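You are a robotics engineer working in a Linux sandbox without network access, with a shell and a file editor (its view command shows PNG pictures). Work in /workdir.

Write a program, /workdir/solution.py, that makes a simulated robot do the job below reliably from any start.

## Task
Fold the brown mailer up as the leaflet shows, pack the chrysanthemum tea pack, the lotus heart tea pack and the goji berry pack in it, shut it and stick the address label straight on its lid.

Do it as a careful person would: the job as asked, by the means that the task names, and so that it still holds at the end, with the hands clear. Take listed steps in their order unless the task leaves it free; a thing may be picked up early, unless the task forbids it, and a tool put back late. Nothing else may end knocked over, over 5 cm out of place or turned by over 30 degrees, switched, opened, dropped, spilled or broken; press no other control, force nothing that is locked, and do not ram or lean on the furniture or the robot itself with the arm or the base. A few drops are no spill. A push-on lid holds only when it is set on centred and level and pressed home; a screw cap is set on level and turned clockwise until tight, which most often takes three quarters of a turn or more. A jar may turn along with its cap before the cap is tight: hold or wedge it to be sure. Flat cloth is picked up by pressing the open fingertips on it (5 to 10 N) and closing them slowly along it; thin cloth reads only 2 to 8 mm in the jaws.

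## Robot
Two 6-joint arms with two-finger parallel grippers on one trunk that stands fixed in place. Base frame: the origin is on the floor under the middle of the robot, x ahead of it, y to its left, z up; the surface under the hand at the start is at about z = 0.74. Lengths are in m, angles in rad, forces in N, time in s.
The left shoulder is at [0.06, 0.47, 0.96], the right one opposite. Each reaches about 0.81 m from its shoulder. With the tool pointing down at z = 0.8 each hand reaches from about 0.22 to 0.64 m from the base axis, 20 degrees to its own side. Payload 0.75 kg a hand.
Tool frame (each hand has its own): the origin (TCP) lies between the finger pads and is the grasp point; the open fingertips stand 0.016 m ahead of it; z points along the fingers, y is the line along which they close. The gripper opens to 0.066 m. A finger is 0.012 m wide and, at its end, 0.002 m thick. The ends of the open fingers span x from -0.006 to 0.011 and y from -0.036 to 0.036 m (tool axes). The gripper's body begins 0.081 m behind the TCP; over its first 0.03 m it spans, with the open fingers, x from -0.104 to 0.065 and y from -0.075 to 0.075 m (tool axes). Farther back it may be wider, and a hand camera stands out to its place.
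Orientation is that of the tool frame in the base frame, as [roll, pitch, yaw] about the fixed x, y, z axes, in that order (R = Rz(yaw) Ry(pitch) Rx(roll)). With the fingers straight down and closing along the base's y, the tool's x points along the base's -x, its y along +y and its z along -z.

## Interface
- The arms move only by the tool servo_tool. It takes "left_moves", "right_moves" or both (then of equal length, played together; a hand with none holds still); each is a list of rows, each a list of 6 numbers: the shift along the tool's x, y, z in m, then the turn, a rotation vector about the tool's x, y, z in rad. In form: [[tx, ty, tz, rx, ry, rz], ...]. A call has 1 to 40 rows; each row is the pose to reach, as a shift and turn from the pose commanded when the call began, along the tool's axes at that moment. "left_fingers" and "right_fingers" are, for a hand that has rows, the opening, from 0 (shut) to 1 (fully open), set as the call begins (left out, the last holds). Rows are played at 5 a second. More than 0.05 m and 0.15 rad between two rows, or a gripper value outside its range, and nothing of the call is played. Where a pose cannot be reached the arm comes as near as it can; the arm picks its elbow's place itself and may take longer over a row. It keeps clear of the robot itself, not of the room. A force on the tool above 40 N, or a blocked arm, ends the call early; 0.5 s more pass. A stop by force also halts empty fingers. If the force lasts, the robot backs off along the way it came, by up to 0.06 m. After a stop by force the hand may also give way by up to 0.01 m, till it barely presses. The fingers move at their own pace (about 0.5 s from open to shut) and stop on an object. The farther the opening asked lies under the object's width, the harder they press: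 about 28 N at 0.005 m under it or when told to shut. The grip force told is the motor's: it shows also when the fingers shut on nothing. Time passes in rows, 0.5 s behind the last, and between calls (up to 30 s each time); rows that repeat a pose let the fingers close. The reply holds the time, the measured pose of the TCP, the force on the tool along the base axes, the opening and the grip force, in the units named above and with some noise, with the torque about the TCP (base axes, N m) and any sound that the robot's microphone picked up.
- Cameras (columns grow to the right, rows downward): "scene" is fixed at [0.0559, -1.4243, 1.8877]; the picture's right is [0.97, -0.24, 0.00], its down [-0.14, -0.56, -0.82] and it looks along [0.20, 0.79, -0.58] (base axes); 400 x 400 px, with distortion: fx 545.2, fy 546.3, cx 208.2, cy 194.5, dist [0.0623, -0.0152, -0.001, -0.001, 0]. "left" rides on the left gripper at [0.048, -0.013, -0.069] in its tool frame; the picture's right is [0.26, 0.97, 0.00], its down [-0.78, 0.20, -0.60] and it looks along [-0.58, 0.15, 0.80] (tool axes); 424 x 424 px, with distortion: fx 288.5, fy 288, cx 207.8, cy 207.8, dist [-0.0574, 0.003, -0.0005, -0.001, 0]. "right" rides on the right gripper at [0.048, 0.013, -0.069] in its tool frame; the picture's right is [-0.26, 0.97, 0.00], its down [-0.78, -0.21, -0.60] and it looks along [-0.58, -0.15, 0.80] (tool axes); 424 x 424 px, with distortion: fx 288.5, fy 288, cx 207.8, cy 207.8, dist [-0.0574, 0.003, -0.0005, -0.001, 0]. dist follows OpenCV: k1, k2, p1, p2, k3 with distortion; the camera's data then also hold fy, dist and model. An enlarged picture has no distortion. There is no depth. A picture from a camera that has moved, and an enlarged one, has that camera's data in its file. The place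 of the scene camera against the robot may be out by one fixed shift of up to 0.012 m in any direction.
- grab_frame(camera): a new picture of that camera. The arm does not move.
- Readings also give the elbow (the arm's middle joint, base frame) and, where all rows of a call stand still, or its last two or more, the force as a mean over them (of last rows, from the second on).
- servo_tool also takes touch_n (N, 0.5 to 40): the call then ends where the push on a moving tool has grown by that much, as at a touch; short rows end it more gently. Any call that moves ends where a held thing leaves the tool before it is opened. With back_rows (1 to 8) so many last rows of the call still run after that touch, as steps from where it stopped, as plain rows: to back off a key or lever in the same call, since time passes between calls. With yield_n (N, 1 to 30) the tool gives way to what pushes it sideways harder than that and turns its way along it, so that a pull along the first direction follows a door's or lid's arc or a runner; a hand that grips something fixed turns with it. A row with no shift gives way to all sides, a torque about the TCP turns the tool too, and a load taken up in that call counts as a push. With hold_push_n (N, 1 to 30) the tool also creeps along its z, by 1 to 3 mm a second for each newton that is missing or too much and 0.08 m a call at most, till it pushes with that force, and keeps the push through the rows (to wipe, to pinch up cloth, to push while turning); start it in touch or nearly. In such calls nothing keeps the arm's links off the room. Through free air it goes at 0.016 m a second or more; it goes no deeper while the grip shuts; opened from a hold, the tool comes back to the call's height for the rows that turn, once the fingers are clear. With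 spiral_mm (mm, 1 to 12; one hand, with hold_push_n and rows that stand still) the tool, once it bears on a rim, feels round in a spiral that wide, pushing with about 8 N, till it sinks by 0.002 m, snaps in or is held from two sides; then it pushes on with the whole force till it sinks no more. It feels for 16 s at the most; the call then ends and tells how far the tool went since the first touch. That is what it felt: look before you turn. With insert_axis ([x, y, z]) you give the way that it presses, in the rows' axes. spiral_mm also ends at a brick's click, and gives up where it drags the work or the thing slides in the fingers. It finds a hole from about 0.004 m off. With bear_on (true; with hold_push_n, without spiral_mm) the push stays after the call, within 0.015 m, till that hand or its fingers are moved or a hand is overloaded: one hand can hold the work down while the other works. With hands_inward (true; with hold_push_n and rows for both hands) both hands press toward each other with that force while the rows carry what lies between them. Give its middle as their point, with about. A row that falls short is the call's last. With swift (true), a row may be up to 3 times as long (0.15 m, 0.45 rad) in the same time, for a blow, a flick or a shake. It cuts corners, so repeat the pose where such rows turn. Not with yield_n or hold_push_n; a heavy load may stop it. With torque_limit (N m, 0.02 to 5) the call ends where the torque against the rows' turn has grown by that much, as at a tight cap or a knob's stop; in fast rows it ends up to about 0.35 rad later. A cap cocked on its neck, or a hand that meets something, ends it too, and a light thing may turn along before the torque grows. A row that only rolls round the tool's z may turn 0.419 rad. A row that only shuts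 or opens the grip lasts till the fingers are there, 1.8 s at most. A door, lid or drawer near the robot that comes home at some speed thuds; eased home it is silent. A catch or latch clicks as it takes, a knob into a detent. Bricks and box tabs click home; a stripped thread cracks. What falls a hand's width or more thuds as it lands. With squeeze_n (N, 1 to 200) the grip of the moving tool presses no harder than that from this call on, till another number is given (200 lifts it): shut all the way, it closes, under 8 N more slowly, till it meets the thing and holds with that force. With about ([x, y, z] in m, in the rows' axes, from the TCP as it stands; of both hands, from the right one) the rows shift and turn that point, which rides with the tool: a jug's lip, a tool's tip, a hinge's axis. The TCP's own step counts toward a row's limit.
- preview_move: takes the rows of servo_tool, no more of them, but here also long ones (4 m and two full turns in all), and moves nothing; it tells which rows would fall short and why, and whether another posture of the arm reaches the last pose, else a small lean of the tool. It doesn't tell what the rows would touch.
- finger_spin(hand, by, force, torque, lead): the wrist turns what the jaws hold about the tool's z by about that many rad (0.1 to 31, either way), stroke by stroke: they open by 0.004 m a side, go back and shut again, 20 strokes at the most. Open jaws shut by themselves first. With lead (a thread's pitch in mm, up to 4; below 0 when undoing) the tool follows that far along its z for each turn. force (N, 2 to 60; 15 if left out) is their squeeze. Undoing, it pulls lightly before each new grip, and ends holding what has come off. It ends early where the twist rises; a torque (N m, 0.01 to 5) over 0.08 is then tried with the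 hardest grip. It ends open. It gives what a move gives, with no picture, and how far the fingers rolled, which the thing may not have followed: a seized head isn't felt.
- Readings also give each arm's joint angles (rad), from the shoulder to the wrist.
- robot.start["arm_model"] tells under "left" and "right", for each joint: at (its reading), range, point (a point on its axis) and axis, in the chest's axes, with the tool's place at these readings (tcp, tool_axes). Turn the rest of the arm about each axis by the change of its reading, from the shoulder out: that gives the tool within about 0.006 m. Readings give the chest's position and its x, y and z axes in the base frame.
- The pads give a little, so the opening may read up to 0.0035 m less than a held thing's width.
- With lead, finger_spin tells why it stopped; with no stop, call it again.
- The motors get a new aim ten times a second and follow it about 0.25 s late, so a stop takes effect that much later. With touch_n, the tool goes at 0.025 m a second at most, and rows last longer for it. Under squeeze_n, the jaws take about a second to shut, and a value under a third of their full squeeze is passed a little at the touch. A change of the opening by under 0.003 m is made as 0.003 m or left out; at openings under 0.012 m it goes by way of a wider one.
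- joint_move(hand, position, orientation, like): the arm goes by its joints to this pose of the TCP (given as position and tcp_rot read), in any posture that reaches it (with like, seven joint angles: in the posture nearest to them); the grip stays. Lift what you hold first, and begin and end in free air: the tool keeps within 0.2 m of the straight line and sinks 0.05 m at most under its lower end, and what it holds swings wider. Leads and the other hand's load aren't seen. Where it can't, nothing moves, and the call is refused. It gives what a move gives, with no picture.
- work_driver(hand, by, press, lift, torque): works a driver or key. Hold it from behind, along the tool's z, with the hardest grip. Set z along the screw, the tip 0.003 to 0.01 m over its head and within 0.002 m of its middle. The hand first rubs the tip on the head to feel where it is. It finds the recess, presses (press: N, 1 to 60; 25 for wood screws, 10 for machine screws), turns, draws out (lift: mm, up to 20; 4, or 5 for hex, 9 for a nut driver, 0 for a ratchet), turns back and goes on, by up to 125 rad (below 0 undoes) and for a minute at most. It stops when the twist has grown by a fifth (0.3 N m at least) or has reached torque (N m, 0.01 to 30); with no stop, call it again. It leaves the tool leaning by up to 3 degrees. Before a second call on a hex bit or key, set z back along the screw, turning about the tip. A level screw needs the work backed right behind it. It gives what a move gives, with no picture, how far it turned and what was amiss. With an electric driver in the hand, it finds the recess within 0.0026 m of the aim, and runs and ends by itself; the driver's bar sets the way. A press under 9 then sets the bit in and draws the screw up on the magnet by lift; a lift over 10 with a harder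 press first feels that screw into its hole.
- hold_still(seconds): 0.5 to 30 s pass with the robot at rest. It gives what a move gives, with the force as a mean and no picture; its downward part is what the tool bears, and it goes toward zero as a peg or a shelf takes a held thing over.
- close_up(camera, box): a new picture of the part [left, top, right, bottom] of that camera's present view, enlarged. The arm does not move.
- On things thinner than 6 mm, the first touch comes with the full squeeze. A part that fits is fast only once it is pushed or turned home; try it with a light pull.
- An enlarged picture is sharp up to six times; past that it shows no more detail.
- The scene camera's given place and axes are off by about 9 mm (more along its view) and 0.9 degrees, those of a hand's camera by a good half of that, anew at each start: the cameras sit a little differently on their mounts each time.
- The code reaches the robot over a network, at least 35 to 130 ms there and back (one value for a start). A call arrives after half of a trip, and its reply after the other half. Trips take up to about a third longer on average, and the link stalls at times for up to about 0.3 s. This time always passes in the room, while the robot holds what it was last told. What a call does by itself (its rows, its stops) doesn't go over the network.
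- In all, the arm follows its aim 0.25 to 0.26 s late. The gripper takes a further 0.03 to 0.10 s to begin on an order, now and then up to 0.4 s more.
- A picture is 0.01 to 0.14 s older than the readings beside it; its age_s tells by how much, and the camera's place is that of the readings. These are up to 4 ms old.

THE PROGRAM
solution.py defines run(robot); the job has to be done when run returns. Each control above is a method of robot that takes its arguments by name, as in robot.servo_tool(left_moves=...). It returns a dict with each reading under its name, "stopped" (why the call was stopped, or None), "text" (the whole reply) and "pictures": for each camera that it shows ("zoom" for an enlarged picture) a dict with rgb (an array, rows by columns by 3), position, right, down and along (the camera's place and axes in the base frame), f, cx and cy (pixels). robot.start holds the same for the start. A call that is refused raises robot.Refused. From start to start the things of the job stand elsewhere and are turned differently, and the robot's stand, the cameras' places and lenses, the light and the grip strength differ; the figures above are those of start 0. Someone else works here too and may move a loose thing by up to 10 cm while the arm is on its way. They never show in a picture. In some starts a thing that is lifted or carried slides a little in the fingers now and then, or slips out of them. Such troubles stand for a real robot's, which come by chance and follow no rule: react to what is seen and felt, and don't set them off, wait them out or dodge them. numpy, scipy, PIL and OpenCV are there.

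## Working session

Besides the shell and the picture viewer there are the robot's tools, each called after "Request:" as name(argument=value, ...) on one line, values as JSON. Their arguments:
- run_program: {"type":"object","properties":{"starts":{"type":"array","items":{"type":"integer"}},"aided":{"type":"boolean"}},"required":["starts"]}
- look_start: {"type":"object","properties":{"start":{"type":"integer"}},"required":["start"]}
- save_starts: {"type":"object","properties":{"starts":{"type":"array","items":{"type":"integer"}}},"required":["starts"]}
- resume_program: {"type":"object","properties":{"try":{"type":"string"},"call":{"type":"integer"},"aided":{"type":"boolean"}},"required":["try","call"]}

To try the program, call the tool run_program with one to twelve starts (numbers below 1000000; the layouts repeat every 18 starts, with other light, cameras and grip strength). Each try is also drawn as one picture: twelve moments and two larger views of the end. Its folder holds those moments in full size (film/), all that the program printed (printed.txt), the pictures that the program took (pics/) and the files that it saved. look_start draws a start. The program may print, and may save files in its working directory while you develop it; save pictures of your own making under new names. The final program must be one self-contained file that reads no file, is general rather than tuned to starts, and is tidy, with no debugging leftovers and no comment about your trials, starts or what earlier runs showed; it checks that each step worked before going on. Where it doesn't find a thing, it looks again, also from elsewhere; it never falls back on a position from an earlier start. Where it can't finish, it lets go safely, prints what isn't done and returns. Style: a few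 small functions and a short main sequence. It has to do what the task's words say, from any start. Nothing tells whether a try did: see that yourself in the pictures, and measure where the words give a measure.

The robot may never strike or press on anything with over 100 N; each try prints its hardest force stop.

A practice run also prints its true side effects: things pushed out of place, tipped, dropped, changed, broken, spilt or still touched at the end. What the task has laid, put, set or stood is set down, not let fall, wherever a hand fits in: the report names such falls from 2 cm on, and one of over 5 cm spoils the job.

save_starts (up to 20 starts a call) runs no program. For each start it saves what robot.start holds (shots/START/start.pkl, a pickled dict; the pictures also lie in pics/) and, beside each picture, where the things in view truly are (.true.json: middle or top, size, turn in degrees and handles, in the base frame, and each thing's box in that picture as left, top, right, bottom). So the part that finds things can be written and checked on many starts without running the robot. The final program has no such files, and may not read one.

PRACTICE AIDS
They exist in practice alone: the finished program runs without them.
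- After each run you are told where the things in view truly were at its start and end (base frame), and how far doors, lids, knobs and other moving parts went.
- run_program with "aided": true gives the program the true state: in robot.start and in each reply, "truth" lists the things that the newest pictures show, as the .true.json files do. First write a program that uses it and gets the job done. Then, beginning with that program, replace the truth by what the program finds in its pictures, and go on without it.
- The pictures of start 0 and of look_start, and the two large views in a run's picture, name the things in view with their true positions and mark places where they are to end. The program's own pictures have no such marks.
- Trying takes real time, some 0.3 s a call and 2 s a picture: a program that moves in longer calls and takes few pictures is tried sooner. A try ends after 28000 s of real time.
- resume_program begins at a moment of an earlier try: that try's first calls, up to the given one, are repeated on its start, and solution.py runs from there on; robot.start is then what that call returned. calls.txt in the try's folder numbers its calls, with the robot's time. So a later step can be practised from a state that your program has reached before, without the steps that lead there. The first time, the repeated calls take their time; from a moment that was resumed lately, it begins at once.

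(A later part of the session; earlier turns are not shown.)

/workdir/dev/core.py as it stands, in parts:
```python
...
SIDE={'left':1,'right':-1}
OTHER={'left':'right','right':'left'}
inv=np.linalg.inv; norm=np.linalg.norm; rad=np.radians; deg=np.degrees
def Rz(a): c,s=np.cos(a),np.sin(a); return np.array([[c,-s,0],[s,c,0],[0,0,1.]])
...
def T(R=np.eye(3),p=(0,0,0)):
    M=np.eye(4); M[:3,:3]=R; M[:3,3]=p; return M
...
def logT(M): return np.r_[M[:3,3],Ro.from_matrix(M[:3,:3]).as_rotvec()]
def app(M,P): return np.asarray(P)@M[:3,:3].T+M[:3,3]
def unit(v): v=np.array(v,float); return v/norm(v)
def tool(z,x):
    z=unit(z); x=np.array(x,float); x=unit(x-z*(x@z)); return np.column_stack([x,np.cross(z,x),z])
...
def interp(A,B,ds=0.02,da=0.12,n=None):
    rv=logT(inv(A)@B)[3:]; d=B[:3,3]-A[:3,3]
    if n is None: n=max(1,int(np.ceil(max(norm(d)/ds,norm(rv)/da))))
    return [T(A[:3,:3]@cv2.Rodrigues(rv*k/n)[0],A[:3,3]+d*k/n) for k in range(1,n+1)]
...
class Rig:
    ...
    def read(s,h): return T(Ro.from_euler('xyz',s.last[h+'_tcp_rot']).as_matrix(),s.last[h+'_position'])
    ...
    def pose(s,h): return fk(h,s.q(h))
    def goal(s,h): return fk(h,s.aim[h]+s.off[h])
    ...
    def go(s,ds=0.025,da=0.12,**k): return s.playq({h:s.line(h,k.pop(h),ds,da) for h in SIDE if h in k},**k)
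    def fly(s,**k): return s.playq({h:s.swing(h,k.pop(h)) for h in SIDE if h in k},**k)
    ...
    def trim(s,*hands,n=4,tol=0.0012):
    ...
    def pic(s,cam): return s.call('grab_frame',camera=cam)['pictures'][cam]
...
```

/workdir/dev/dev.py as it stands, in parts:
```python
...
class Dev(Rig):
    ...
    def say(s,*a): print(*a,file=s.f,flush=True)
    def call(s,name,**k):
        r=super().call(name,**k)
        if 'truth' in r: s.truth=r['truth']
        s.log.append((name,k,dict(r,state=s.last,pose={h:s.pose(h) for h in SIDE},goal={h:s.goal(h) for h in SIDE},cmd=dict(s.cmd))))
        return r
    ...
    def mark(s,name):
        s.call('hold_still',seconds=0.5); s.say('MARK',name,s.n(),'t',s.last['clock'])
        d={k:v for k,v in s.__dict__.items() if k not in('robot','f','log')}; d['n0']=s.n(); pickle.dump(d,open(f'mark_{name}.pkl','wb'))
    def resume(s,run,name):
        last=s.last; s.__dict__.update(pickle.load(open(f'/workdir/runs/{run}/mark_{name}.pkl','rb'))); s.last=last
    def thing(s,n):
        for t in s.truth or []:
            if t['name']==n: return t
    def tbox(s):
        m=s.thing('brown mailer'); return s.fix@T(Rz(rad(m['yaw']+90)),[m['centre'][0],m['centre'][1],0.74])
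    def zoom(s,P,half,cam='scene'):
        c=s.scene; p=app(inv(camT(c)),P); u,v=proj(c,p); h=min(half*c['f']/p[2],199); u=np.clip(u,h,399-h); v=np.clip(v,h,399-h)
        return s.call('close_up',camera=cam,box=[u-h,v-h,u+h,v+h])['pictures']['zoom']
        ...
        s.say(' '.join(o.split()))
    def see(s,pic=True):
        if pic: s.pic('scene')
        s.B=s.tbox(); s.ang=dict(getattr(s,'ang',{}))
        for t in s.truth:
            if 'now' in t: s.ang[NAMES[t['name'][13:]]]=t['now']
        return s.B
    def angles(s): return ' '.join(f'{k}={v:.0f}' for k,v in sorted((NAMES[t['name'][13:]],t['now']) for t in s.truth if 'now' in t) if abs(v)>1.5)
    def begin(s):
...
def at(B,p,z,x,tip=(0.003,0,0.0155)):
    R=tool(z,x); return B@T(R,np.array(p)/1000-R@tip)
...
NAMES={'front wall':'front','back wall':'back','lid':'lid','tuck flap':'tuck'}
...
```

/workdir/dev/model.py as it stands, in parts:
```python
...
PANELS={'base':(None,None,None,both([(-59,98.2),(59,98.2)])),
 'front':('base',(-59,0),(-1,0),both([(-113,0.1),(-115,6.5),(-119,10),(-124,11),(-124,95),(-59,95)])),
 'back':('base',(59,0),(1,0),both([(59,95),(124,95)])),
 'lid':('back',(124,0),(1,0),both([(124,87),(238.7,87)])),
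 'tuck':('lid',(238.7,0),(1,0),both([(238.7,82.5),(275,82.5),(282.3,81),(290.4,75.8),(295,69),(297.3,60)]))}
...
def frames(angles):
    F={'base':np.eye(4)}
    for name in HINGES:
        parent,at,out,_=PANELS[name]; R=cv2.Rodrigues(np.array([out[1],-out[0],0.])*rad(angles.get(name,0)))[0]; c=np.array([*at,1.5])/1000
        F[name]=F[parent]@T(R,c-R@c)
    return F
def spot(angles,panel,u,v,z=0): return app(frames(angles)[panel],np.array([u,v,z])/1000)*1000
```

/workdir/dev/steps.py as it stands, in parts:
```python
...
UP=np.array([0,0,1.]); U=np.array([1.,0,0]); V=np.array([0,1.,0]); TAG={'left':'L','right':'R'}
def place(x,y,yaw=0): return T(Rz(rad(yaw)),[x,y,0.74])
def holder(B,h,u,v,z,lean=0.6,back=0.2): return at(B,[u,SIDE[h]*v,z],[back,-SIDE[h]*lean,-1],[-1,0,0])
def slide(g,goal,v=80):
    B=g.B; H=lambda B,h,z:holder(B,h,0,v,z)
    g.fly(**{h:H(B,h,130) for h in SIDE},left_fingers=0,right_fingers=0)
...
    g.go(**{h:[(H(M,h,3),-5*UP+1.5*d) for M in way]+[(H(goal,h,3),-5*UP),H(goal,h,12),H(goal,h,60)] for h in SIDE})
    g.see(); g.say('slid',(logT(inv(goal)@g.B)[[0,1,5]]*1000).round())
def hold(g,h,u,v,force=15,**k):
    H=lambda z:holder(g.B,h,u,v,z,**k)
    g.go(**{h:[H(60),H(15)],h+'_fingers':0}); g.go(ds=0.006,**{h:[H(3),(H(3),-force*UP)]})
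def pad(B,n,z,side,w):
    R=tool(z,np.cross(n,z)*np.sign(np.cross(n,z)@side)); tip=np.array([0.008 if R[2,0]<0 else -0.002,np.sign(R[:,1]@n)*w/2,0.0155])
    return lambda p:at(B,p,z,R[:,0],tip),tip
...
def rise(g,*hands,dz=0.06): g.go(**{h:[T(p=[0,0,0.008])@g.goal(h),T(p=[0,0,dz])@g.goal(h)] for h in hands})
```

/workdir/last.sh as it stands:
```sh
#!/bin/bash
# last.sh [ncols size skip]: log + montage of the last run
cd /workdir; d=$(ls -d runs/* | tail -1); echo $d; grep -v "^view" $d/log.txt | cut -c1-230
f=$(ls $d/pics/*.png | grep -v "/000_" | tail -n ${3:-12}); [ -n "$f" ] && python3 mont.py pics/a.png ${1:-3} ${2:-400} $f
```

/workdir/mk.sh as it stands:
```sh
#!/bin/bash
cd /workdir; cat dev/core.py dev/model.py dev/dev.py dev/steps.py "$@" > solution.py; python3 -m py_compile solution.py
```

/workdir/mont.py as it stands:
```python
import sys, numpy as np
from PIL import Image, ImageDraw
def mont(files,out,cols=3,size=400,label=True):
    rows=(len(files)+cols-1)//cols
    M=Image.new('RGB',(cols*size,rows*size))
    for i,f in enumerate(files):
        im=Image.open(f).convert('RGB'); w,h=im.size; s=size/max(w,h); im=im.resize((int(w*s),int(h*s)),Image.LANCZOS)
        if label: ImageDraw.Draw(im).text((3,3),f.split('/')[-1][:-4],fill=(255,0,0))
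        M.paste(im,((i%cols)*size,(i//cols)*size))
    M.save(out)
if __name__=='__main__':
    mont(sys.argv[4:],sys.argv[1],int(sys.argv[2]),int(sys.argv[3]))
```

Request:
resume_program(try="014_start3", call=34, aided=true)

```text
start 3: the program ran to its end; ended at 91 s after 40 calls; force stops 0; side effects: tp box is still touched; picture: runs/016_start3/film.png
truly, at the start (base frame, m): brown mailer middle [0.328, -0.001, 0.741], turned -94.0 degrees; chrysanthemum tea pack middle [0.521, 0.203, 0.756], turned -4.0 degrees; brown mailer inside top [0.332, -0.001, 0.743], turned -94.0 degrees; lotus heart tea pack middle [0.532, 0.29, 0.756], turned -11.0 degrees; goji berry pack middle [0.543, 0.378, 0.756], turned -5.0 degrees; address label middle [0.382, -0.39, 0.815], turned -79.0 degrees; brown mailer left inner wall middle [0.34, 0.201, 0.742], turned to -0.0 degrees (shut 90.0, open 0.0); brown mailer left wall top middle [0.338, 0.165, 0.742], turned to -0.0 degrees (shut 90.0, open 0.0); brown mailer left outer wall middle [0.336, 0.13, 0.741], turned to 0.0 degrees (shut 90.0, open 0.0); brown mailer right front ear middle [0.23, -0.117, 0.741], turned to -0.0 degrees (shut 90.0, open 0.0); brown mailer right outer wall middle [0.32, -0.132, 0.741], turned to 0.0 degrees (shut 90.0, open 0.0); brown mailer front wall middle [0.237, 0.005, 0.741], turned to 0.0 degrees (shut 90.0, open 0.0); brown mailer right wall top middle [0.318, -0.168, 0.741], turned to -0.0 degrees (shut 90.0, open 0.0); brown mailer left back ear middle [0.425, 0.114, 0.741], turned to 0.0 degrees (shut 90.0, open 0.0); brown mailer left front ear middle [0.245, 0.125, 0.741], turned to -0.0 degrees (shut 90.0, open 0.0); brown mailer right inner wall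 middle [0.316, -0.203, 0.741], turned to -0.0 degrees (shut 90.0, open 0.0)
truly, at the end (base frame, m): brown mailer middle [0.317, -0.022, 0.741], turned -90.0 degrees; chrysanthemum tea pack middle [0.521, 0.203, 0.756], turned -4.0 degrees; brown mailer inside top [0.321, -0.022, 0.743], turned -90.0 degrees; lotus heart tea pack middle [0.532, 0.29, 0.756], turned -11.0 degrees; goji berry pack middle [0.543, 0.378, 0.756], turned -5.0 degrees; address label middle [0.382, -0.39, 0.815], turned -79.0 degrees; brown mailer left outer wall middle [0.316, 0.109, 0.742], turned to 0.0 degrees (shut 90.0, open 0.0); brown mailer left front ear middle [0.226, 0.099, 0.742], turned to 0.0 degrees (shut 90.0, open 0.0); brown mailer front wall middle [0.226, -0.022, 0.742], turned to 0.8 degrees (shut 90.0, open 0.0); brown mailer left wall top middle [0.316, 0.145, 0.742], turned to -0.0 degrees (shut 90.0, open 0.0); brown mailer left back ear middle [0.406, 0.1, 0.742], turned to 0.0 degrees (shut 90.0, open 0.0); brown mailer back wall middle [0.409, -0.021, 0.742], turned to 0.0 degrees (shut 90.0, open 0.0); brown mailer left inner wall middle [0.316, 0.18, 0.742], turned to -0.0 degrees (shut 90.0, open 0.0); brown mailer right lid wing middle [0.5, -0.132, 0.742], turned to -0.0 degrees (shut 90.0, open 0.0); brown mailer right back ear middle [0.408, -0.142, 0.742], turned to 0.1 degrees (shut 90.0, open 0.0); brown mailer right outer wall middle [0.318, -0.153, 0.742], turned to 0.0 degrees (shut 90.0, open 0.0)
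truly, parts that move: brown mailer left inner wall turns from 90 (shut) to 0 (open) degrees: -0 at the start, -0 to -0 on the way, -0 at the end; brown mailer left wall top turns from 90 (shut) to 0 (open) degrees: -0 at the start, -0 to -0 on the way, -0 at the end; brown mailer left outer wall turns from 90 (shut) to 0 (open) degrees: 0 at the start, 0 to 0 on the way, 0 at the end; brown mailer right front ear turns from 90 (shut) to 0 (open) degrees: -0 at the start, -0 to -0 on the way, 0 at the end; brown mailer right outer wall turns from 90 (shut) to 0 (open) degrees: 0 at the start, 0 to 0.2 on the way, 0 at the end; brown mailer front wall turns from 90 (shut) to 0 (open) degrees: 0 at the start, 0 to 2.1 on the way, 0.8 at the end; brown mailer right wall top turns from 90 (shut) to 0 (open) degrees: -0 at the start, -0 to -0 on the way, 0 at the end; brown mailer left back ear turns from 90 (shut) to 0 (open) degrees: 0 at the start, 0 to 0 on the way, 0 at the end
```

```bash
cd /workdir; ./last.sh 4 400 8
```

```text
runs/016_start3
slid [-2.  6.  4.]
MARK B 41 t 44.8
low #49 r[-130 -56 8] F[-1 -1 -4] box[1 0]0
load #50 r[-125 -53 1] F[-13 -5 8] box[6 0]2
3 [-124.8  -52.5    0.7] front=2 [-6.2, -2.2, -4.2] 0.066 [0.5, 3.2, 20.4]
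6 [-118.5  -48.6   11.5]  [-0.8, -1.1, -1.6] 0.066 [-0.2, 4.0, 22.4]
off #55 r[-143 -145 77] F[ 3 4 -3] box[0 0]0
slid [14. -4. 38.]
low #68 r[ 233 -105 8] F[12 6 -4] box[0 0]0
load #69 r[ 226 -102 0] F[18 0 0] box[0 0]0
10 [207.2 -80.3  24.5]  [8.0, 4.7, -2.7] 0.0499 [-4.3, 9.5, 25.9]
off #73 r[ 223 -197 100] F[ 8 3 -1] box[0 0]0
MARK x 74 t 90.8
```

```bash
cd /workdir; cat > dev/trial.py <<'E'
def trial(g,h,panel,hinge,c,n,t,out,side,w,F0,perp,As,saw=0):
    B=g.see(); R=B[:3,:3]; c=np.array(c,float); g.say('trial',panel,F0,saw,g.ang[hinge])
    P,tip=pad(B,n,-UP-out*n-side*t,t,w)
    def st(a):
        A={NAMES[t['name'][13:]]:t['now'] for t in g.truth if 'now' in t}
        q=app(inv(g.tbox()@frames(A)[panel])@g.pose(h),tip)*1000; g.say(a,q.round(1),A[hinge],g.angles(),np.round(g.last[h+'_ft_force']),(logT(inv(B)@g.tbox())[[0,1,5]]*1000).round()); return q
    g.fly(**{h:P(c+6*n+70*UP),h+'_fingers':w/0.066}); g.go(**{h:P(c+6*n+8*UP)}); g.trim(h)
    g.go(ds=0.003,**{h:[P(c+6*n),(P(c+6*n),-2*UP),(P(c),-2*UP),(P(c),R@(-F0*n)-2*UP)]}); st('load')
    if saw:
        g.call('hold_still',seconds=2); st('wait')
        for k in (1,-1,0): g.go(ds=0.003,**{h:(P(c+saw*k*t),R@(-F0*n+(k or 1)*4*t)-1*UP)}); st('saw')
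    for a in As:
        F=frames({hinge:a})[hinge]
        g.go(ds=0.008,**{h:(P(app(F,c/1000)*1000),R@F[:3,:3]@(-F0*n+perp*UP))})
        if st(a)[2]>8: break
    rise(g,h,dz=0.02); g.go(**{h:T(p=[0,-0.04,0.03])@g.goal(h)})
E
cat > dev/e.py <<'E'
def main(g):
    g.resume('016_start3','B'); g.see(); h='right'; s=-1
    hold(g,'left',20,70,back=0)
    A=(g,h,'front','front',[-124,-55,0],-U,-V,0.1,0.03,0.066)
    trial(*A,6,2,[3,6,9,12,16,20,30,45,60]); g.mark('s1')
    trial(*A,10,2,[3,6,9,12,16,20,30,45,60],saw=8)
E
./mk.sh dev/trial.py dev/e.py
```

```text
(no output)
```

Request:
resume_program(try="016_start3", call=41, aided=true)

```text
start 3: the program ran to its end; ended at 48 s after 4 calls; force stops 0; side effects: tp box is still touched; picture: runs/017_start3/film.png
truly, at the start (base frame, m): brown mailer middle [0.328, -0.001, 0.741], turned -94.0 degrees; chrysanthemum tea pack middle [0.521, 0.203, 0.756], turned -4.0 degrees; brown mailer inside top [0.332, -0.001, 0.743], turned -94.0 degrees; lotus heart tea pack middle [0.532, 0.29, 0.756], turned -11.0 degrees; goji berry pack middle [0.543, 0.378, 0.756], turned -5.0 degrees; address label middle [0.382, -0.39, 0.815], turned -79.0 degrees; brown mailer left inner wall middle [0.34, 0.201, 0.742], turned to -0.0 degrees (shut 90.0, open 0.0); brown mailer left wall top middle [0.338, 0.165, 0.742], turned to -0.0 degrees (shut 90.0, open 0.0); brown mailer left outer wall middle [0.336, 0.13, 0.741], turned to 0.0 degrees (shut 90.0, open 0.0); brown mailer right front ear middle [0.23, -0.117, 0.741], turned to -0.0 degrees (shut 90.0, open 0.0); brown mailer right outer wall middle [0.32, -0.132, 0.741], turned to 0.0 degrees (shut 90.0, open 0.0); brown mailer front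 wall middle [0.237, 0.005, 0.741], turned to 0.0 degrees (shut 90.0, open 0.0); brown mailer right wall top middle [0.318, -0.168, 0.741], turned to -0.0 degrees (shut 90.0, open 0.0); brown mailer left back ear middle [0.425, 0.114, 0.741], turned to 0.0 degrees (shut 90.0, open 0.0); brown mailer left front ear middle [0.245, 0.125, 0.741], turned to -0.0 degrees (shut 90.0, open 0.0); brown mailer right inner wall middle [0.316, -0.203, 0.741], turned to -0.0 degrees (shut 90.0, open 0.0)
truly, at the end (base frame, m): brown mailer middle [0.368, -0.022, 0.741], turned -91.0 degrees; chrysanthemum tea pack middle [0.521, 0.203, 0.756], turned -4.0 degrees; brown mailer inside top [0.372, -0.022, 0.743], turned -91.0 degrees; lotus heart tea pack middle [0.532, 0.29, 0.756], turned -11.0 degrees; goji berry pack middle [0.543, 0.378, 0.756], turned -5.0 degrees; address label middle [0.382, -0.39, 0.815], turned -79.0 degrees; brown mailer left outer wall middle [0.371, 0.109, 0.742], turned to 0.0 degrees (shut 90.0, open 0.0); brown mailer right outer wall middle [0.365, -0.153, 0.742], turned to 0.2 degrees (shut 90.0, open 0.0); brown mailer left back ear middle [0.461, 0.097, 0.742], turned to 0.0 degrees (shut 90.0, open 0.0); brown mailer left wall top middle [0.372, 0.145, 0.742], turned to -0.0 degrees (shut 90.0, open 0.0); brown mailer right wall top middle [0.364, -0.189, 0.742], turned to 0.0 degrees (shut 90.0, open 0.0); brown mailer back wall middle [0.46, -0.024, 0.741], turned to 0.0 degrees (shut 90.0, open 0.0); brown mailer right front ear middle [0.275, -0.141, 0.742], turned to 0.0 degrees (shut 90.0, open 0.0); brown mailer right back ear middle [0.455, -0.145, 0.742], turned to 0.1 degrees (shut 90.0, open 0.0); brown mailer left front ear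 middle [0.281, 0.101, 0.742], turned to 0.0 degrees (shut 90.0, open 0.0); brown mailer left inner wall middle [0.373, 0.18, 0.742], turned to -0.0 degrees (shut 90.0, open 0.0)
truly, parts that move: brown mailer left inner wall turns from 90 (shut) to 0 (open) degrees: -0 at the start, -0 to -0 on the way, -0 at the end; brown mailer left wall top turns from 90 (shut) to 0 (open) degrees: -0 at the start, -0 to -0 on the way, -0 at the end; brown mailer left outer wall turns from 90 (shut) to 0 (open) degrees: 0 at the start, 0 to 0 on the way, 0 at the end; brown mailer right front ear turns from 90 (shut) to 0 (open) degrees: -0 at the start, -0 to -0 on the way, 0 at the end; brown mailer right outer wall turns from 90 (shut) to 0 (open) degrees: 0 at the start, 0 to 0.2 on the way, 0.2 at the end; brown mailer front wall turns from 90 (shut) to 0 (open) degrees: 0 at the start, 0 to 0 on the way, 0 at the end; brown mailer right wall top turns from 90 (shut) to 0 (open) degrees: -0 at the start, -0 to -0 on the way, 0 at the end; brown mailer left back ear turns from 90 (shut) to 0 (open) degrees: 0 at the start, 0 to 0 on the way, 0 at the end
```

```bash
cd /workdir; ./last.sh 4 400 8
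```

```text
runs/017_start3
Traceback (most recent call last):
  File "solution.py", line 300, in run
    try: main(g)
         ~~~~^^^
  File "solution.py", line 371, in main
    trial(*A,6,2,[3,6,9,12,16,20,30,45,60]); g.mark('s1')
    ~~~~~^^^^^^^^^^^^^^^^^^^^^^^^^^^^^^^^^^
  File "solution.py", line 352, in trial
    B=g.see(); R=B[:3,:3]; c=np.array(c,float); g.say('trial',panel,F0,saw,g.ang[hinge])
                                                                           ~~~~~^^^^^^^
KeyError: 'front'
```

```bash
cd /workdir; python3 - <<'E'
d=open('dev/dev.py').read()
a=d.index("    def see("); b=d.index("    def angles(")
d=d[:a]+'''    def now(s): return {NAMES[t['name'][13:]]:t['now'] for t in s.truth if 'now' in t}
    def see(s,*need):
        s.ang=dict(getattr(s,'ang',{})); P=np.mean([spot(s.ang,k,*np.mean(PANELS[k][3],0)) for k in need+('base',)],0)/1000
        for how in ([0.08,0.14] if need else [])+['scene','right','left']:
            s.pic(how) if isinstance(how,str) else s.zoom(app(s.B,P),how); s.ang.update(s.now())
            if s.thing('brown mailer'):
                s.B=s.tbox()
                if all(k in s.now() for k in need): break
        else: s.say('unseen',need)
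        return s.B
'''+d[b:]
open('dev/dev.py','w').write(d)
t=open('dev/trial.py').read()
t=t.replace("B=g.see(); R","B=g.see(hinge); R").replace("A[hinge]","A.get(hinge)").replace("g.ang[hinge]","g.ang.get(hinge)").replace("g.trim(h)\n","g.trim(h); g.see(hinge)\n")
open('dev/trial.py','w').write(t)
E
./mk.sh dev/trial.py dev/e.py
```

```text
(no output)
```

Request:
resume_program(try="016_start3", call=41, aided=true)

```text
start 3: the program ran to its end; ended at 83 s after 41 calls; force stops 0; side effects: tp box is still touched; picture: runs/018_start3/film.png
truly, at the start (base frame, m): brown mailer middle [0.328, -0.001, 0.741], turned -94.0 degrees; chrysanthemum tea pack middle [0.521, 0.203, 0.756], turned -4.0 degrees; brown mailer inside top [0.332, -0.001, 0.743], turned -94.0 degrees; lotus heart tea pack middle [0.532, 0.29, 0.756], turned -11.0 degrees; goji berry pack middle [0.543, 0.378, 0.756], turned -5.0 degrees; address label middle [0.382, -0.39, 0.815], turned -79.0 degrees; brown mailer left inner wall middle [0.34, 0.201, 0.742], turned to -0.0 degrees (shut 90.0, open 0.0); brown mailer left wall top middle [0.338, 0.165, 0.742], turned to -0.0 degrees (shut 90.0, open 0.0); brown mailer left outer wall middle [0.336, 0.13, 0.741], turned to 0.0 degrees (shut 90.0, open 0.0); brown mailer right front ear middle [0.23, -0.117, 0.741], turned to -0.0 degrees (shut 90.0, open 0.0); brown mailer right outer wall middle [0.32, -0.132, 0.741], turned to 0.0 degrees (shut 90.0, open 0.0); brown mailer front wall middle [0.237, 0.005, 0.741], turned to 0.0 degrees (shut 90.0, open 0.0); brown mailer right wall top middle [0.318, -0.168, 0.741], turned to -0.0 degrees (shut 90.0, open 0.0); brown mailer left back ear middle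 [0.425, 0.114, 0.741], turned to 0.0 degrees (shut 90.0, open 0.0); brown mailer left front ear middle [0.245, 0.125, 0.741], turned to -0.0 degrees (shut 90.0, open 0.0); brown mailer right inner wall middle [0.316, -0.203, 0.741], turned to -0.0 degrees (shut 90.0, open 0.0)
truly, at the end (base frame, m): brown mailer middle [0.379, -0.024, 0.741], turned -86.0 degrees; chrysanthemum tea pack middle [0.521, 0.203, 0.756], turned -4.0 degrees; brown mailer inside top [0.383, -0.024, 0.743], turned -86.0 degrees; lotus heart tea pack middle [0.532, 0.29, 0.756], turned -11.0 degrees; goji berry pack middle [0.543, 0.378, 0.756], turned -5.0 degrees; address label middle [0.382, -0.39, 0.815], turned -79.0 degrees; brown mailer left outer wall middle [0.369, 0.107, 0.742], turned to 0.0 degrees (shut 90.0, open 0.0); brown mailer left back ear middle [0.46, 0.104, 0.742], turned to 0.0 degrees (shut 90.0, open 0.0); brown mailer right front ear middle [0.298, -0.151, 0.742], turned to 0.0 degrees (shut 90.0, open 0.0); brown mailer left wall top middle [0.366, 0.143, 0.742], turned to -0.0 degrees (shut 90.0, open 0.0); brown mailer back wall middle [0.47, -0.017, 0.741], turned to 0.0 degrees (shut 90.0, open 0.0); brown mailer front wall middle [0.288, -0.031, 0.742], turned to 1.3 degrees (shut 90.0, open 0.0); brown mailer left front ear middle [0.28, 0.09, 0.742], turned to 0.0 degrees (shut 90.0, open 0.0); brown mailer left inner wall middle [0.364, 0.178, 0.742], turned to -0.0 degrees (shut 90.0, open 0.0); brown mailer right outer wall middle [0.388, -0.154, 0.741], turned to -0.0 degrees (shut 90.0, open 0.0); brown mailer right wall top middle [0.391, -0.19, 0.742], turned to 0.0 degrees (shut 90.0, open 0.0)
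truly, parts that move: brown mailer left inner wall turns from 90 (shut) to 0 (open) degrees: -0 at the start, -0 to -0 on the way, -0 at the end; brown mailer left wall top turns from 90 (shut) to 0 (open) degrees: -0 at the start, -0 to -0 on the way, -0 at the end; brown mailer left outer wall turns from 90 (shut) to 0 (open) degrees: 0 at the start, 0 to 0 on the way, 0 at the end; brown mailer right front ear turns from 90 (shut) to 0 (open) degrees: -0 at the start, -0 to -0 on the way, 0 at the end; brown mailer right outer wall turns from 90 (shut) to 0 (open) degrees: 0 at the start, 0 to 0.2 on the way, -0 at the end; brown mailer front wall turns from 90 (shut) to 0 (open) degrees: 0 at the start, 0 to 5.3 on the way, 1.3 at the end; brown mailer right wall top turns from 90 (shut) to 0 (open) degrees: -0 at the start, -0 to -0 on the way, 0 at the end; brown mailer left back ear turns from 90 (shut) to 0 (open) degrees: 0 at the start, 0 to 0 on the way, 0 at the end
```

```bash
cd /workdir; ./last.sh 4 400 8
```

```text
runs/018_start3
unseen ('front',)
trial front 6 0 None
load [-124.7  -54.7    0.8] 0.1  [-10.  -6.   3.] [0. 0. 0.]
3 [-124.8  -55.3    0.5] 1.3  [-6. -3. -4.] [1. 0. 0.]
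6 [-124.4  -55.6    0.6] 3.2 front=3 [-5. -2. -5.] [1. 0. 0.]
9 [-124.8  -56.2    0.8] 5.3 front=5 [-6. -1. -5.] [2. 0. 0.]
12 [-124.1  -52.7    9.5] 1.3  [-1.  2. -4.] [ 2. -1. 17.]
MARK s1 64 t 64.3
trial front 10 8 0.3
load [-124.6  -55.     0.5] 0.2  [-14.  -9.   9.] [-0. -0.  0.]
wait [-124.   -55.9    0.3] 0.3  [-14.  -9.   7.] [1. 1. 0.]
saw [-125.2  -57.8   -0.1] 0.8  [0. 9. 0.] [ 7. -1. 52.]
saw [-125.7  -42.6   -0. ] 0.8  [ -7. -10.   5.] [ 8. -1. 70.]
saw [-125.7  -49.6   -0.2] 0.8  [ 1.  7. -2.] [ 9. -1. 70.]
3 [-125.9  -51.3    1.1] 1.6 front=2 [-2.  1. -2.] [ 9. -1. 70.]
6 [-124.9  -52.3    5.4] 1.3  [-0. -1. -3.] [ 9. -1. 70.]
9 [-122.8  -51.     9.5] 1.3  [ 1.  2. -4.] [ 9. -1. 70.]
```

```bash
cd /workdir
cat > dev/e.py <<'E'
def main(g):
    g.resume('016_start3','B'); g.see(); h='right'; s=-1
    hold(g,'left',45,5,force=22,back=0,lean=0.7)
    A=(g,h,'front','front',[-124,-25,0],-U,-V,0.1,0.03,0.066)
    trial(*A,11,3,[4,8,12,16,20,30,45,60]); g.mark('s1')
    rise(g,'left'); g.see(); slide(g,place(0.31,-0.01)); hold(g,'left',20,-10,back=0,lean=0.7); g.mark('A')
    A=(g,h,'wingR','back',[226.5,-102.5,0],np.array([.94,s*.345,0]),np.array([-.345,s*.94,0]),0.25,0.35,0.05)
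    trial(*A,7.5,1.5,[18,22,26,30,40]); g.mark('s2')
    trial(*A,7.5,1.5,[6,12,18,26,35,50,65,80]); g.mark('s3')
E
./mk.sh dev/trial.py dev/e.py
```

```text
(no output)
```

Request:
resume_program(try="016_start3", call=41, aided=true)

```text
start 3: the program ran to its end; ended at 122 s after 66 calls; force stops 0; side effects: tp box is still touched; picture: runs/019_start3/film.png
truly, at the start (base frame, m): brown mailer middle [0.328, -0.001, 0.741], turned -94.0 degrees; chrysanthemum tea pack middle [0.521, 0.203, 0.756], turned -4.0 degrees; brown mailer inside top [0.332, -0.001, 0.743], turned -94.0 degrees; lotus heart tea pack middle [0.532, 0.29, 0.756], turned -11.0 degrees; goji berry pack middle [0.543, 0.378, 0.756], turned -5.0 degrees; address label middle [0.382, -0.39, 0.815], turned -79.0 degrees; brown mailer left inner wall middle [0.34, 0.201, 0.742], turned to -0.0 degrees (shut 90.0, open 0.0); brown mailer left wall top middle [0.338, 0.165, 0.742], turned to -0.0 degrees (shut 90.0, open 0.0); brown mailer left outer wall middle [0.336, 0.13, 0.741], turned to 0.0 degrees (shut 90.0, open 0.0); brown mailer right front ear middle [0.23, -0.117, 0.741], turned to -0.0 degrees (shut 90.0, open 0.0); brown mailer right outer wall middle [0.32, -0.132, 0.741], turned to 0.0 degrees (shut 90.0, open 0.0); brown mailer front wall middle [0.237, 0.005, 0.741], turned to 0.0 degrees (shut 90.0, open 0.0); brown mailer right wall top middle [0.318, -0.168, 0.741], turned to -0.0 degrees (shut 90.0, open 0.0); brown mailer left back ear middle [0.425, 0.114, 0.741], turned to 0.0 degrees (shut 90.0, open 0.0); brown mailer left front ear middle [0.245, 0.125, 0.741], turned to -0.0 degrees (shut 90.0, open 0.0); brown mailer right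 inner wall middle [0.316, -0.203, 0.741], turned to -0.0 degrees (shut 90.0, open 0.0)
truly, at the end (base frame, m): brown mailer middle [0.305, -0.02, 0.741], turned -106.0 degrees; chrysanthemum tea pack middle [0.521, 0.203, 0.756], turned -4.0 degrees; brown mailer inside top [0.309, -0.021, 0.743], turned -106.0 degrees; lotus heart tea pack middle [0.532, 0.29, 0.756], turned -11.0 degrees; goji berry pack middle [0.543, 0.378, 0.756], turned -5.0 degrees; address label middle [0.382, -0.39, 0.815], turned -79.0 degrees; brown mailer back wall middle [0.393, -0.045, 0.749], turned to 14.1 degrees (shut 90.0, open 0.0); brown mailer front wall middle [0.218, 0.005, 0.743], turned to 3.1 degrees (shut 90.0, open 0.0); brown mailer left outer wall middle [0.341, 0.106, 0.742], turned to 0.3 degrees (shut 90.0, open 0.0); brown mailer right outer wall middle [0.27, -0.146, 0.742], turned to 0.4 degrees (shut 90.0, open 0.0); brown mailer left back ear middle [0.424, 0.072, 0.749], turned to 0.1 degrees (shut 90.0, open 0.0); brown mailer right back ear middle [0.358, -0.161, 0.749], turned to 0.1 degrees (shut 90.0, open 0.0); brown mailer lid middle [0.474, -0.068, 0.779], turned to 7.9 degrees (shut 90.0, open 0.0); brown mailer left front ear middle [0.252, 0.121, 0.744], turned to 1.2 degrees (shut 90.0, open 0.0); brown mailer left wall top middle [0.351, 0.14, 0.742], turned to 0.0 degrees (shut 90.0, open 0.0); brown mailer right front ear middle [0.186, -0.112, 0.743], turned to -0.0 degrees (shut 90.0, open 0.0)
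truly, parts that move: brown mailer left inner wall turns from 90 (shut) to 0 (open) degrees: -0 at the start, -0 to -0 on the way, -0 at the end; brown mailer left wall top turns from 90 (shut) to 0 (open) degrees: -0 at the start, -0 to -0 on the way, 0 at the end; brown mailer left outer wall turns from 90 (shut) to 0 (open) degrees: 0 at the start, 0 to 1.1 on the way, 0.3 at the end; brown mailer right front ear turns from 90 (shut) to 0 (open) degrees: -0 at the start, -0 to -0 on the way, -0 at the end; brown mailer right outer wall turns from 90 (shut) to 0 (open) degrees: 0 at the start, 0 to 0.5 on the way, 0.4 at the end; brown mailer front wall turns from 90 (shut) to 0 (open) degrees: 0 at the start, 0 to 13.1 on the way, 3.1 at the end; brown mailer right wall top turns from 90 (shut) to 0 (open) degrees: -0 at the start, -0 to -0 on the way, 0 at the end; brown mailer left back ear turns from 90 (shut) to 0 (open) degrees: 0 at the start, 0 to 0.1 on the way, 0.1 at the end
```

```bash
cd /workdir; ./last.sh 4 400 8
```

```text
runs/019_start3
trial front 11 0 0.1
load [-124.2  -24.7    0.6] 0.1  [-14.  -7.   5.] [-0.  0.  0.]
4 [-124.2  -25.     0.7] 1.6 front=2 [-12.  -1.  -4.] [-0.  0.  0.]
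8 [-124.1  -24.9    0.5] 4.2 front=4 [-11.  -2.  -6.] [-0.  0.  0.]
12 [-123.7  -25.3    0.5] 7.1 front=7 [-10.  -1.  -4.] [-0.  0.  0.]
16 [-124.4  -24.3    0.7] 10.1 front=10 [-8.  0. -6.] [ 4.  0. 17.]
20 [-124.2  -24.1    0.7] 13.1 front=13 [-9.  1. -5.] [ 4.  0. 17.]
30 [-108.2  -28.5   27.5] 2.8 front=3 [-1. -2. -3.] [ 4.  0. 17.]
MARK s1 62 t 66.3
slid [11. -3.  4.]
MARK A 72 t 83.3
trial wingR 7.5 0 0.0
load [ 225.5 -101.7    0.6] 0.0 front=3 [13.  2. -0.] [1. 0. 0.]
18 [ 225.  -101.8    1. ] 11.7 back=12 front=3 lid=10 wingR=3 [14.  3. -2.] [1. 0. 0.]
22 [ 225.3 -101.9    1.1] 13.9 back=14 front=3 lid=12 wingR=4 [14.  3. -1.] [1. 0. 0.]
26 [208.2 -99.2  64.5] 2.1 back=2 front=3 [ 8.  5. -1.] [1. 0. 0.]
MARK s2 87 t 99.8
trial wingR 7.5 0 1.6
load [ 225.  -100.8   -4.4] 1.5 front=3 [16.  4. -0.] [0. 0. 0.]
6 [ 224.8 -101.3   -4.1] 5.3 back=5 front=3 lid=2 [12.  1. -4.] [-1. -0.  0.]
12 [ 224.4 -101.2   -3.3] 9.1 back=9 front=3 lid=6 [14.  3. -3.] [-1. -0.  0.]
18 [ 224.  -101.5   -2.8] 13.0 back=13 front=3 lid=9 [14.  2. -2.] [-1. -0.  0.]
26 [ 223.9 -101.2   -2.1] 18.3 back=18 front=3 lid=13 wingR=2 [14.  3. -2.] [-1. -0.  0.]
35 [ 223.6 -101.2   -1.5] 26.3 back=26 front=3 lid=14 wingR=3 [12.  2.  0.] [-1. -0.  0.]
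50 [219.6 -98.3  -2.9] 42.4 back=42 front=3 lid=13 wingR=4 [10.  2. -0.] [-1. -0.  0.]
65 [218.1 -99.6  -0.1] 45.0 back=45 front=3 lid=20 wingR=9 [15.  2. -7.] [ -5.  -0. -70.]
80 [222.3 -98.9   3.2] 43.1 back=43 front=3 lid=31 wingR=10 [19. -4. -9.] [ -13.   -3. -157.]
MARK s3 107 t 122.2
```

```bash
cd /workdir
cat > dev/steps.py <<'E'
# ---- steps
UP=np.array([0,0,1.]); U=np.array([1.,0,0]); V=np.array([0,1.,0]); TAG={'left':'L','right':'R'}
def place(x,y,yaw=0): return T(Rz(rad(yaw)),[x,y,0.74])
def shifted(M,d): return T(p=d)@M
def rise(g,*hands,dz=0.06): g.go(**{h:[shifted(g.goal(h),0.008*UP),shifted(g.goal(h),dz*UP)] for h in hands})
def holder(B,h,u,v,z,lean=0.6,back=0.0,x=None): return at(B,[u,SIDE[h]*v,z],[back,-SIDE[h]*lean,-1],-U if x is None else x)
def slide(g,goal,v=80):
    B=g.B; H=lambda B,h,z:holder(B,h,0,v,z,back=0.2)
    g.fly(**{h:H(B,h,130) for h in SIDE},left_fingers=0,right_fingers=0)
    g.go(**{h:H(B,h,15) for h in SIDE}); g.go(ds=0.006,**{h:[H(B,h,3),(H(B,h,3),-5*UP)] for h in SIDE})
    way=interp(B,goal,0.005,0.03); d=unit(goal[:3,3]-B[:3,3]+1e-9)
    g.go(**{h:[(H(M,h,3),-5*UP+3*d) for M in way]+[(H(goal,h,3),-5*UP+3*d),H(goal,h,12),H(goal,h,60)] for h in SIDE})
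    g.see(); g.say('slid',(logT(inv(goal)@g.B)[[0,1,5]]*1000).round())
def hold(g,h,u,v,force=15,**k):
    H=lambda z:holder(g.B,h,u,v,z,**k)
    g.go(**{h:[H(80),H(15)],h+'_fingers':0}); g.go(ds=0.006,**{h:[H(3),(H(3),-force*UP)]})
def pad(B,n,z,side,w):
    R=tool(z,np.cross(n,z)*np.sign(np.cross(n,z)@side)); tip=np.array([0.008 if R[2,0]<0 else -0.002,np.sign(R[:,1]@n)*w/2,0.0155])
    return lambda p:at(B,p,z,R[:,0],tip),tip
def prise(g,h,hinge,c,n,t,out,side,w,force,top=72,ds=0.008):
    c=np.array(c,float); arc=lambda a:spot({hinge:a},hinge,*c)
    for stroke in range(4):
        B=g.see(hinge); a0=g.ang.get(hinge,0); g.st(f'prise {hinge} {a0}')
        if a0>25: return True
        P,tip=pad(B,n,-UP-out*n-side*t,t,w); e=arc(a0); depth=min(e[2],12); sink=-depth*(UP+(out+0.1)*n+side*t)
        g.go(**{h:[P(e+8*n+40*UP),P(e+sink+7*n+8*UP)],h+'_fingers':w/0.066}); g.trim(h)
        way=[P(e+sink+6*n),(P(e+sink+6*n),-2*UP),(P(e+sink),-2*UP),(P(e+sink),B[:3,:3]@(-force*n)-2*UP)]; g.go(ds=0.003,**{h:way}); g.st('load',h,tip=tip)
        g.go(ds=ds,**{h:[(P(arc(a)+sink),(B@frames({hinge:a})[hinge])[:3,:3]@(-force*np.interp(a,[30,60],[1,0.5])*n+2*UP)) for a in np.linspace(a0,top,9)[1:]]}); g.st('top',h,tip=tip)
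        g.go(**{h:[P(arc(top)+20*UP),P(arc(top)*[0,0,1]+c+20*UP+8*n)]})
def lift_lid(g,h):
    s=SIDE[h]; hold(g,OTHER[h],-30,20,x=-s*V); n=np.array([.94,s*.345,0]); t=np.array([-.345,s*.94,0]); c=[226.5,s*102.5,0]
    g.fly(**{h:pad(g.B,n,-UP-0.25*n-0.35*t,t,0.05)[0](c+80*UP)})
    prise(g,h,'back',c,n,t,0.25,0.35,0.05,7.5,ds=0.015); g.go(**{h:shifted(g.goal(h),[-0.05,s*0.12,0])}); rise(g,OTHER[h])
def lift_front(g,h):
    s=SIDE[h]; c=[-124,s*25,0]
    g.fly(**{h:pad(g.B,-U,-UP+0.1*U-0.03*s*V,s*V,0.066)[0](c+80*UP+60*s*V)}); hold(g,OTHER[h],45,15,force=22,lean=0.7)
    prise(g,h,'front',c,-U,s*V,0.1,0.03,0.066,11,ds=0.006); g.go(**{h:shifted(g.goal(h),[0,s*0.08,0.03])}); rise(g,OTHER[h])
def fold_front(g,h):
    s=SIDE[h]; hold(g,OTHER[h],40,60); B=g.see('front'); a0=g.ang['front']; tip=[0.008,0,0.0155]
    def P(a,r,off=0,lean=0): return at(B,spot({'front':a},'front',-59-r,s*50,-off),[lean,-s*0.25,-1],U,tip)
    e=spot(g.ang,'front',-124,s*50); E=lambda p:at(B,p,[0,-s*0.25,-1],U,tip); sink=-15*UP-3*U
    g.fly(**{h:E(e-12*U+50*UP),h+'_fingers':0}); g.go(**{h:E(e-8*U+sink)}); g.st('ready',h,tip=tip)
    for a in (55,75): g.go(ds=0.008,**{h:E(spot({'front':a},'front',-124,s*50)+sink+3*U)}); g.st(f'a{a}',h,tip=tip)
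    for a in (100,125,150,170,180): g.go(ds=0.008,**{h:P(a,48,0,0.1)}); g.st(f'a{a}',h,tip=tip)
    g.go(**{h:(P(180,48,0,0.1),-8*UP)}); g.st('pressed',h,tip=tip); g.zoom(app(B,[0,0,0.03]),0.15)
    g.go(**{h:[P(150,55,3),P(120,70,3),P(120,110,3)]}); g.see('front'); g.st('free'); rise(g,OTHER[h])
def fold_back(g,h):
    s=SIDE[h]; o=OTHER[h]; hold(g,o,-25,70,x=-s*V,lean=0.7); B=g.see('back','lid'); a0=g.ang['back']; lid=g.ang['lid']
    E=lambda p,lean=-0.0:at(B,p,[lean,-s*0.5,-1],s*V); edge=lambda a:spot({'back':a,'lid':lid},'lid',226.5,s*102.5); sink=np.array([12,-s*10,-22.])
    g.fly(**{h:E(edge(a0)+25*U+40*UP),h+'_fingers':0}); g.go(**{h:E(edge(a0)+sink+10*U)}); g.st('ready',h)
    for a in (50,70,90,105): g.go(ds=0.015,**{h:E(edge(a)+sink-3*U)}); g.st(f'a{a}',h)
    face=lambda a,r,v:E(spot({'back':a,'lid':0},'lid',59+r,s*v,-2),-0.25)
    g.go(ds=0.015,**{h:face(120,125,80)}); g.st('a120',h)
    g.go(**{o:[shifted(g.goal(o),0.01*UP),shifted(g.goal(o),[0,-s*0.13,0.07])]})
    for a,r in ((130,95),(138,70),(145,52),(155,48),(165,48),(175,48)): g.go(ds=0.01,**{h:face(a,r,60)}); g.st(f'a{a}',h)
    g.go(**{h:(face(178,48,60),-8*UP)}); g.st('pressed',h); g.zoom(app(B,[0,0,0.03]),0.2)
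    g.go(**{h:[face(150,50,60),face(120,55,70),shifted(face(100,55,70),[0.04,s*0.06,0]),shifted(face(100,55,70),[0.05,s*0.16,0.05])]}); g.see('back','lid'); g.st('free'); g.zoom(app(B,[0,0,0.08]),0.2)
E
cat > dev/e.py <<'E'
def main(g):
    g.resume('014_start3','A'); g.see(); lift_lid(g,'right'); g.mark('lid')
    g.see(); slide(g,place(0.378,-0.02)); lift_front(g,'right'); g.mark('front'); fold_front(g,'right'); g.mark('front2')
E
./mk.sh dev/e.py
```

```text
(no output)
```

Request:
resume_program(try="014_start3", call=34, aided=true)

```text
start 3: the program ran to its end; ended at 165 s after 88 calls; force stops 0; side effects: none; picture: runs/020_start3/film.png
truly, at the start (base frame, m): brown mailer middle [0.328, -0.001, 0.741], turned -94.0 degrees; chrysanthemum tea pack middle [0.521, 0.203, 0.756], turned -4.0 degrees; brown mailer inside top [0.332, -0.001, 0.743], turned -94.0 degrees; lotus heart tea pack middle [0.532, 0.29, 0.756], turned -11.0 degrees; goji berry pack middle [0.543, 0.378, 0.756], turned -5.0 degrees; address label middle [0.382, -0.39, 0.815], turned -79.0 degrees; brown mailer left inner wall middle [0.34, 0.201, 0.742], turned to -0.0 degrees (shut 90.0, open 0.0); brown mailer left wall top middle [0.338, 0.165, 0.742], turned to -0.0 degrees (shut 90.0, open 0.0); brown mailer left outer wall middle [0.336, 0.13, 0.741], turned to 0.0 degrees (shut 90.0, open 0.0); brown mailer right front ear middle [0.23, -0.117, 0.741], turned to -0.0 degrees (shut 90.0, open 0.0); brown mailer right outer wall middle [0.32, -0.132, 0.741], turned to 0.0 degrees (shut 90.0, open 0.0); brown mailer front wall middle [0.237, 0.005, 0.741], turned to 0.0 degrees (shut 90.0, open 0.0); brown mailer right wall top middle [0.318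, -0.168, 0.741], turned to -0.0 degrees (shut 90.0, open 0.0); brown mailer left back ear middle [0.425, 0.114, 0.741], turned to 0.0 degrees (shut 90.0, open 0.0); brown mailer left front ear middle [0.245, 0.125, 0.741], turned to -0.0 degrees (shut 90.0, open 0.0); brown mailer right inner wall middle [0.316, -0.203, 0.741], turned to -0.0 degrees (shut 90.0, open 0.0)
truly, at the end (base frame, m): brown mailer middle [0.417, -0.034, 0.763], turned -68.0 degrees; chrysanthemum tea pack middle [0.521, 0.203, 0.756], turned -4.0 degrees; brown mailer inside top [0.421, -0.032, 0.763], turned -68.0 degrees; lotus heart tea pack middle [0.532, 0.29, 0.756], turned -11.0 degrees; goji berry pack middle [0.543, 0.378, 0.756], turned -5.0 degrees; address label middle [0.382, -0.39, 0.815], turned -79.0 degrees; brown mailer front wall middle [0.358, -0.057, 0.815], turned to 55.8 degrees (shut 90.0, open 0.0); brown mailer left outer wall middle [0.368, 0.088, 0.763], turned to 0.0 degrees (shut 90.0, open 0.0); brown mailer left back ear middle [0.452, 0.111, 0.744], turned to -0.0 degrees (shut 90.0, open 0.0); brown mailer right front ear middle [0.404, -0.17, 0.814], turned to 0.0 degrees (shut 90.0, open 0.0); brown mailer left front ear middle [0.314, 0.055, 0.814], turned to 0.0 degrees (shut 90.0, open 0.0); brown mailer left wall top middle [0.355, 0.121, 0.763], turned to 0.0 degrees (shut 90.0, open 0.0); brown mailer back wall middle [0.498, -0.001, 0.744], turned to 24.3 degrees (shut 90.0, open 0.0); brown mailer left inner wall middle [0.341, 0.154, 0.763], turned to 0.0 degrees (shut 90.0, open 0.0); brown mailer right outer wall middle [0.466, -0.155, 0.763], turned to 0.2 degrees (shut 90.0, open 0.0); brown mailer left lid wing middle [0.541, 0.136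, 0.75], turned to 1.1 degrees (shut 90.0, open 0.0)
truly, parts that move: brown mailer left inner wall turns from 90 (shut) to 0 (open) degrees: -0 at the start, -0 to -0 on the way, 0 at the end; brown mailer left wall top turns from 90 (shut) to 0 (open) degrees: -0 at the start, -0 to -0 on the way, 0 at the end; brown mailer left outer wall turns from 90 (shut) to 0 (open) degrees: 0 at the start, 0 to 0.1 on the way, 0 at the end; brown mailer right front ear turns from 90 (shut) to 0 (open) degrees: -0 at the start, -0 to -0 on the way, 0 at the end; brown mailer right outer wall turns from 90 (shut) to 0 (open) degrees: 0 at the start, 0 to 0.2 on the way, 0.2 at the end; brown mailer front wall turns from 90 (shut) to 0 (open) degrees: 0 at the start, 0 to 101.1 on the way, 55.8 at the end; brown mailer right wall top turns from 90 (shut) to 0 (open) degrees: -0 at the start, -0 to -0 on the way, -0 at the end; brown mailer left back ear turns from 90 (shut) to 0 (open) degrees: 0 at the start, 0 to 0 on the way, -0 at the end
```

```bash
cd /workdir; ./last.sh 4 400 8
```

```text
runs/020_start3
prise back -0.0 #39 box[0 0]0
load #45 r[ 225 -103 1] F[12 0 0] box[0 0]0
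top #46 r[ 107 -101 155] F[6 5 0] box[0 0]0
prise back 0.0 #48 box[0 0]0
load #54 r[ 225 -104 1] F[10 -2 -1] box[0 0]0
top #55 r[ 106 -101 157] F[7 4 1] box[-1 0]0 back=3
prise back 2.8 #57 box[0 0]0 back=3
load #63 r[225 -99 0] F[14 2 -1] box[0 0]0 back=3
top #64 r[111 -98 152] F[8 4 0] box[0 0]0 back=65 lid=11 wingR=3
prise back 16.7 #66 box[0 0]0 back=17
load #71 r[217 -98 37] F[10 -1 -1] box[0 0]0 back=18
top #72 r[104 -95 146] F[ 8 5 -1] box[0 0]0 back=69 lid=7 wingR=4
MARK lid 76 t 99.6
slid [ 2. -1. 21.]
prise front 0.1 #86 box[0 0]0 back=23
load #92 r[-124 -29 1] F[-12 -5 5] box[1 0]0 back=23
top #93 r[-81 -28 58] F[-4 -6 0] box[2 0]1 back=23 front=10
prise front 9.7 #95 box[0 0]0 back=23 front=10
load #98 r[-121 -26 1] F[-15 -5 5] box[0 0]0 back=23 front=10
top #99 r[-85 -25 46] F[-9 -6 3] box[3 0]1 back=24 front=66
prise front 30.2 #101 box[0 0]0 back=23 front=30
MARK front 104 t 143.4
ready #109 r[-128 -50 19] F[1 2 2] box[0 0]0 back=23 front=30
a55 #110 r[-105 -51 40] F[-6 -4 0] box[ 0 -1]0 back=23 front=50
a75 #111 r[-84 -48 52] F[-10 -8 10] box[ 1 -1]0 back=23 front=73
a100 #112 r[-59 -43 47] F[-5 -3 2] box[ 3 -2]1 back=23 front=94
a125 #113 r[-59 -36 39] F[-7 -6 1] box[14 -5]8 back=24 front=95
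a150 #114 r[-60 -26 25] F[-10 -6 3] box[26 -8]15 back=24 front=97
a170 #115 r[-62 -22 10] F[-10 -7 5] box[32 -8]18 back=24 front=98
a180 #116 r[-62 -19 3] F[-12 -8 8] box[34 -8]20 back=24 front=100
pressed #117 r[-63 -19 1] F[-10 -6 14] box[35 -8]20 back=24 front=101
free #120 box[0 0]0 back=24 front=56
MARK front2 122 t 165.2
```

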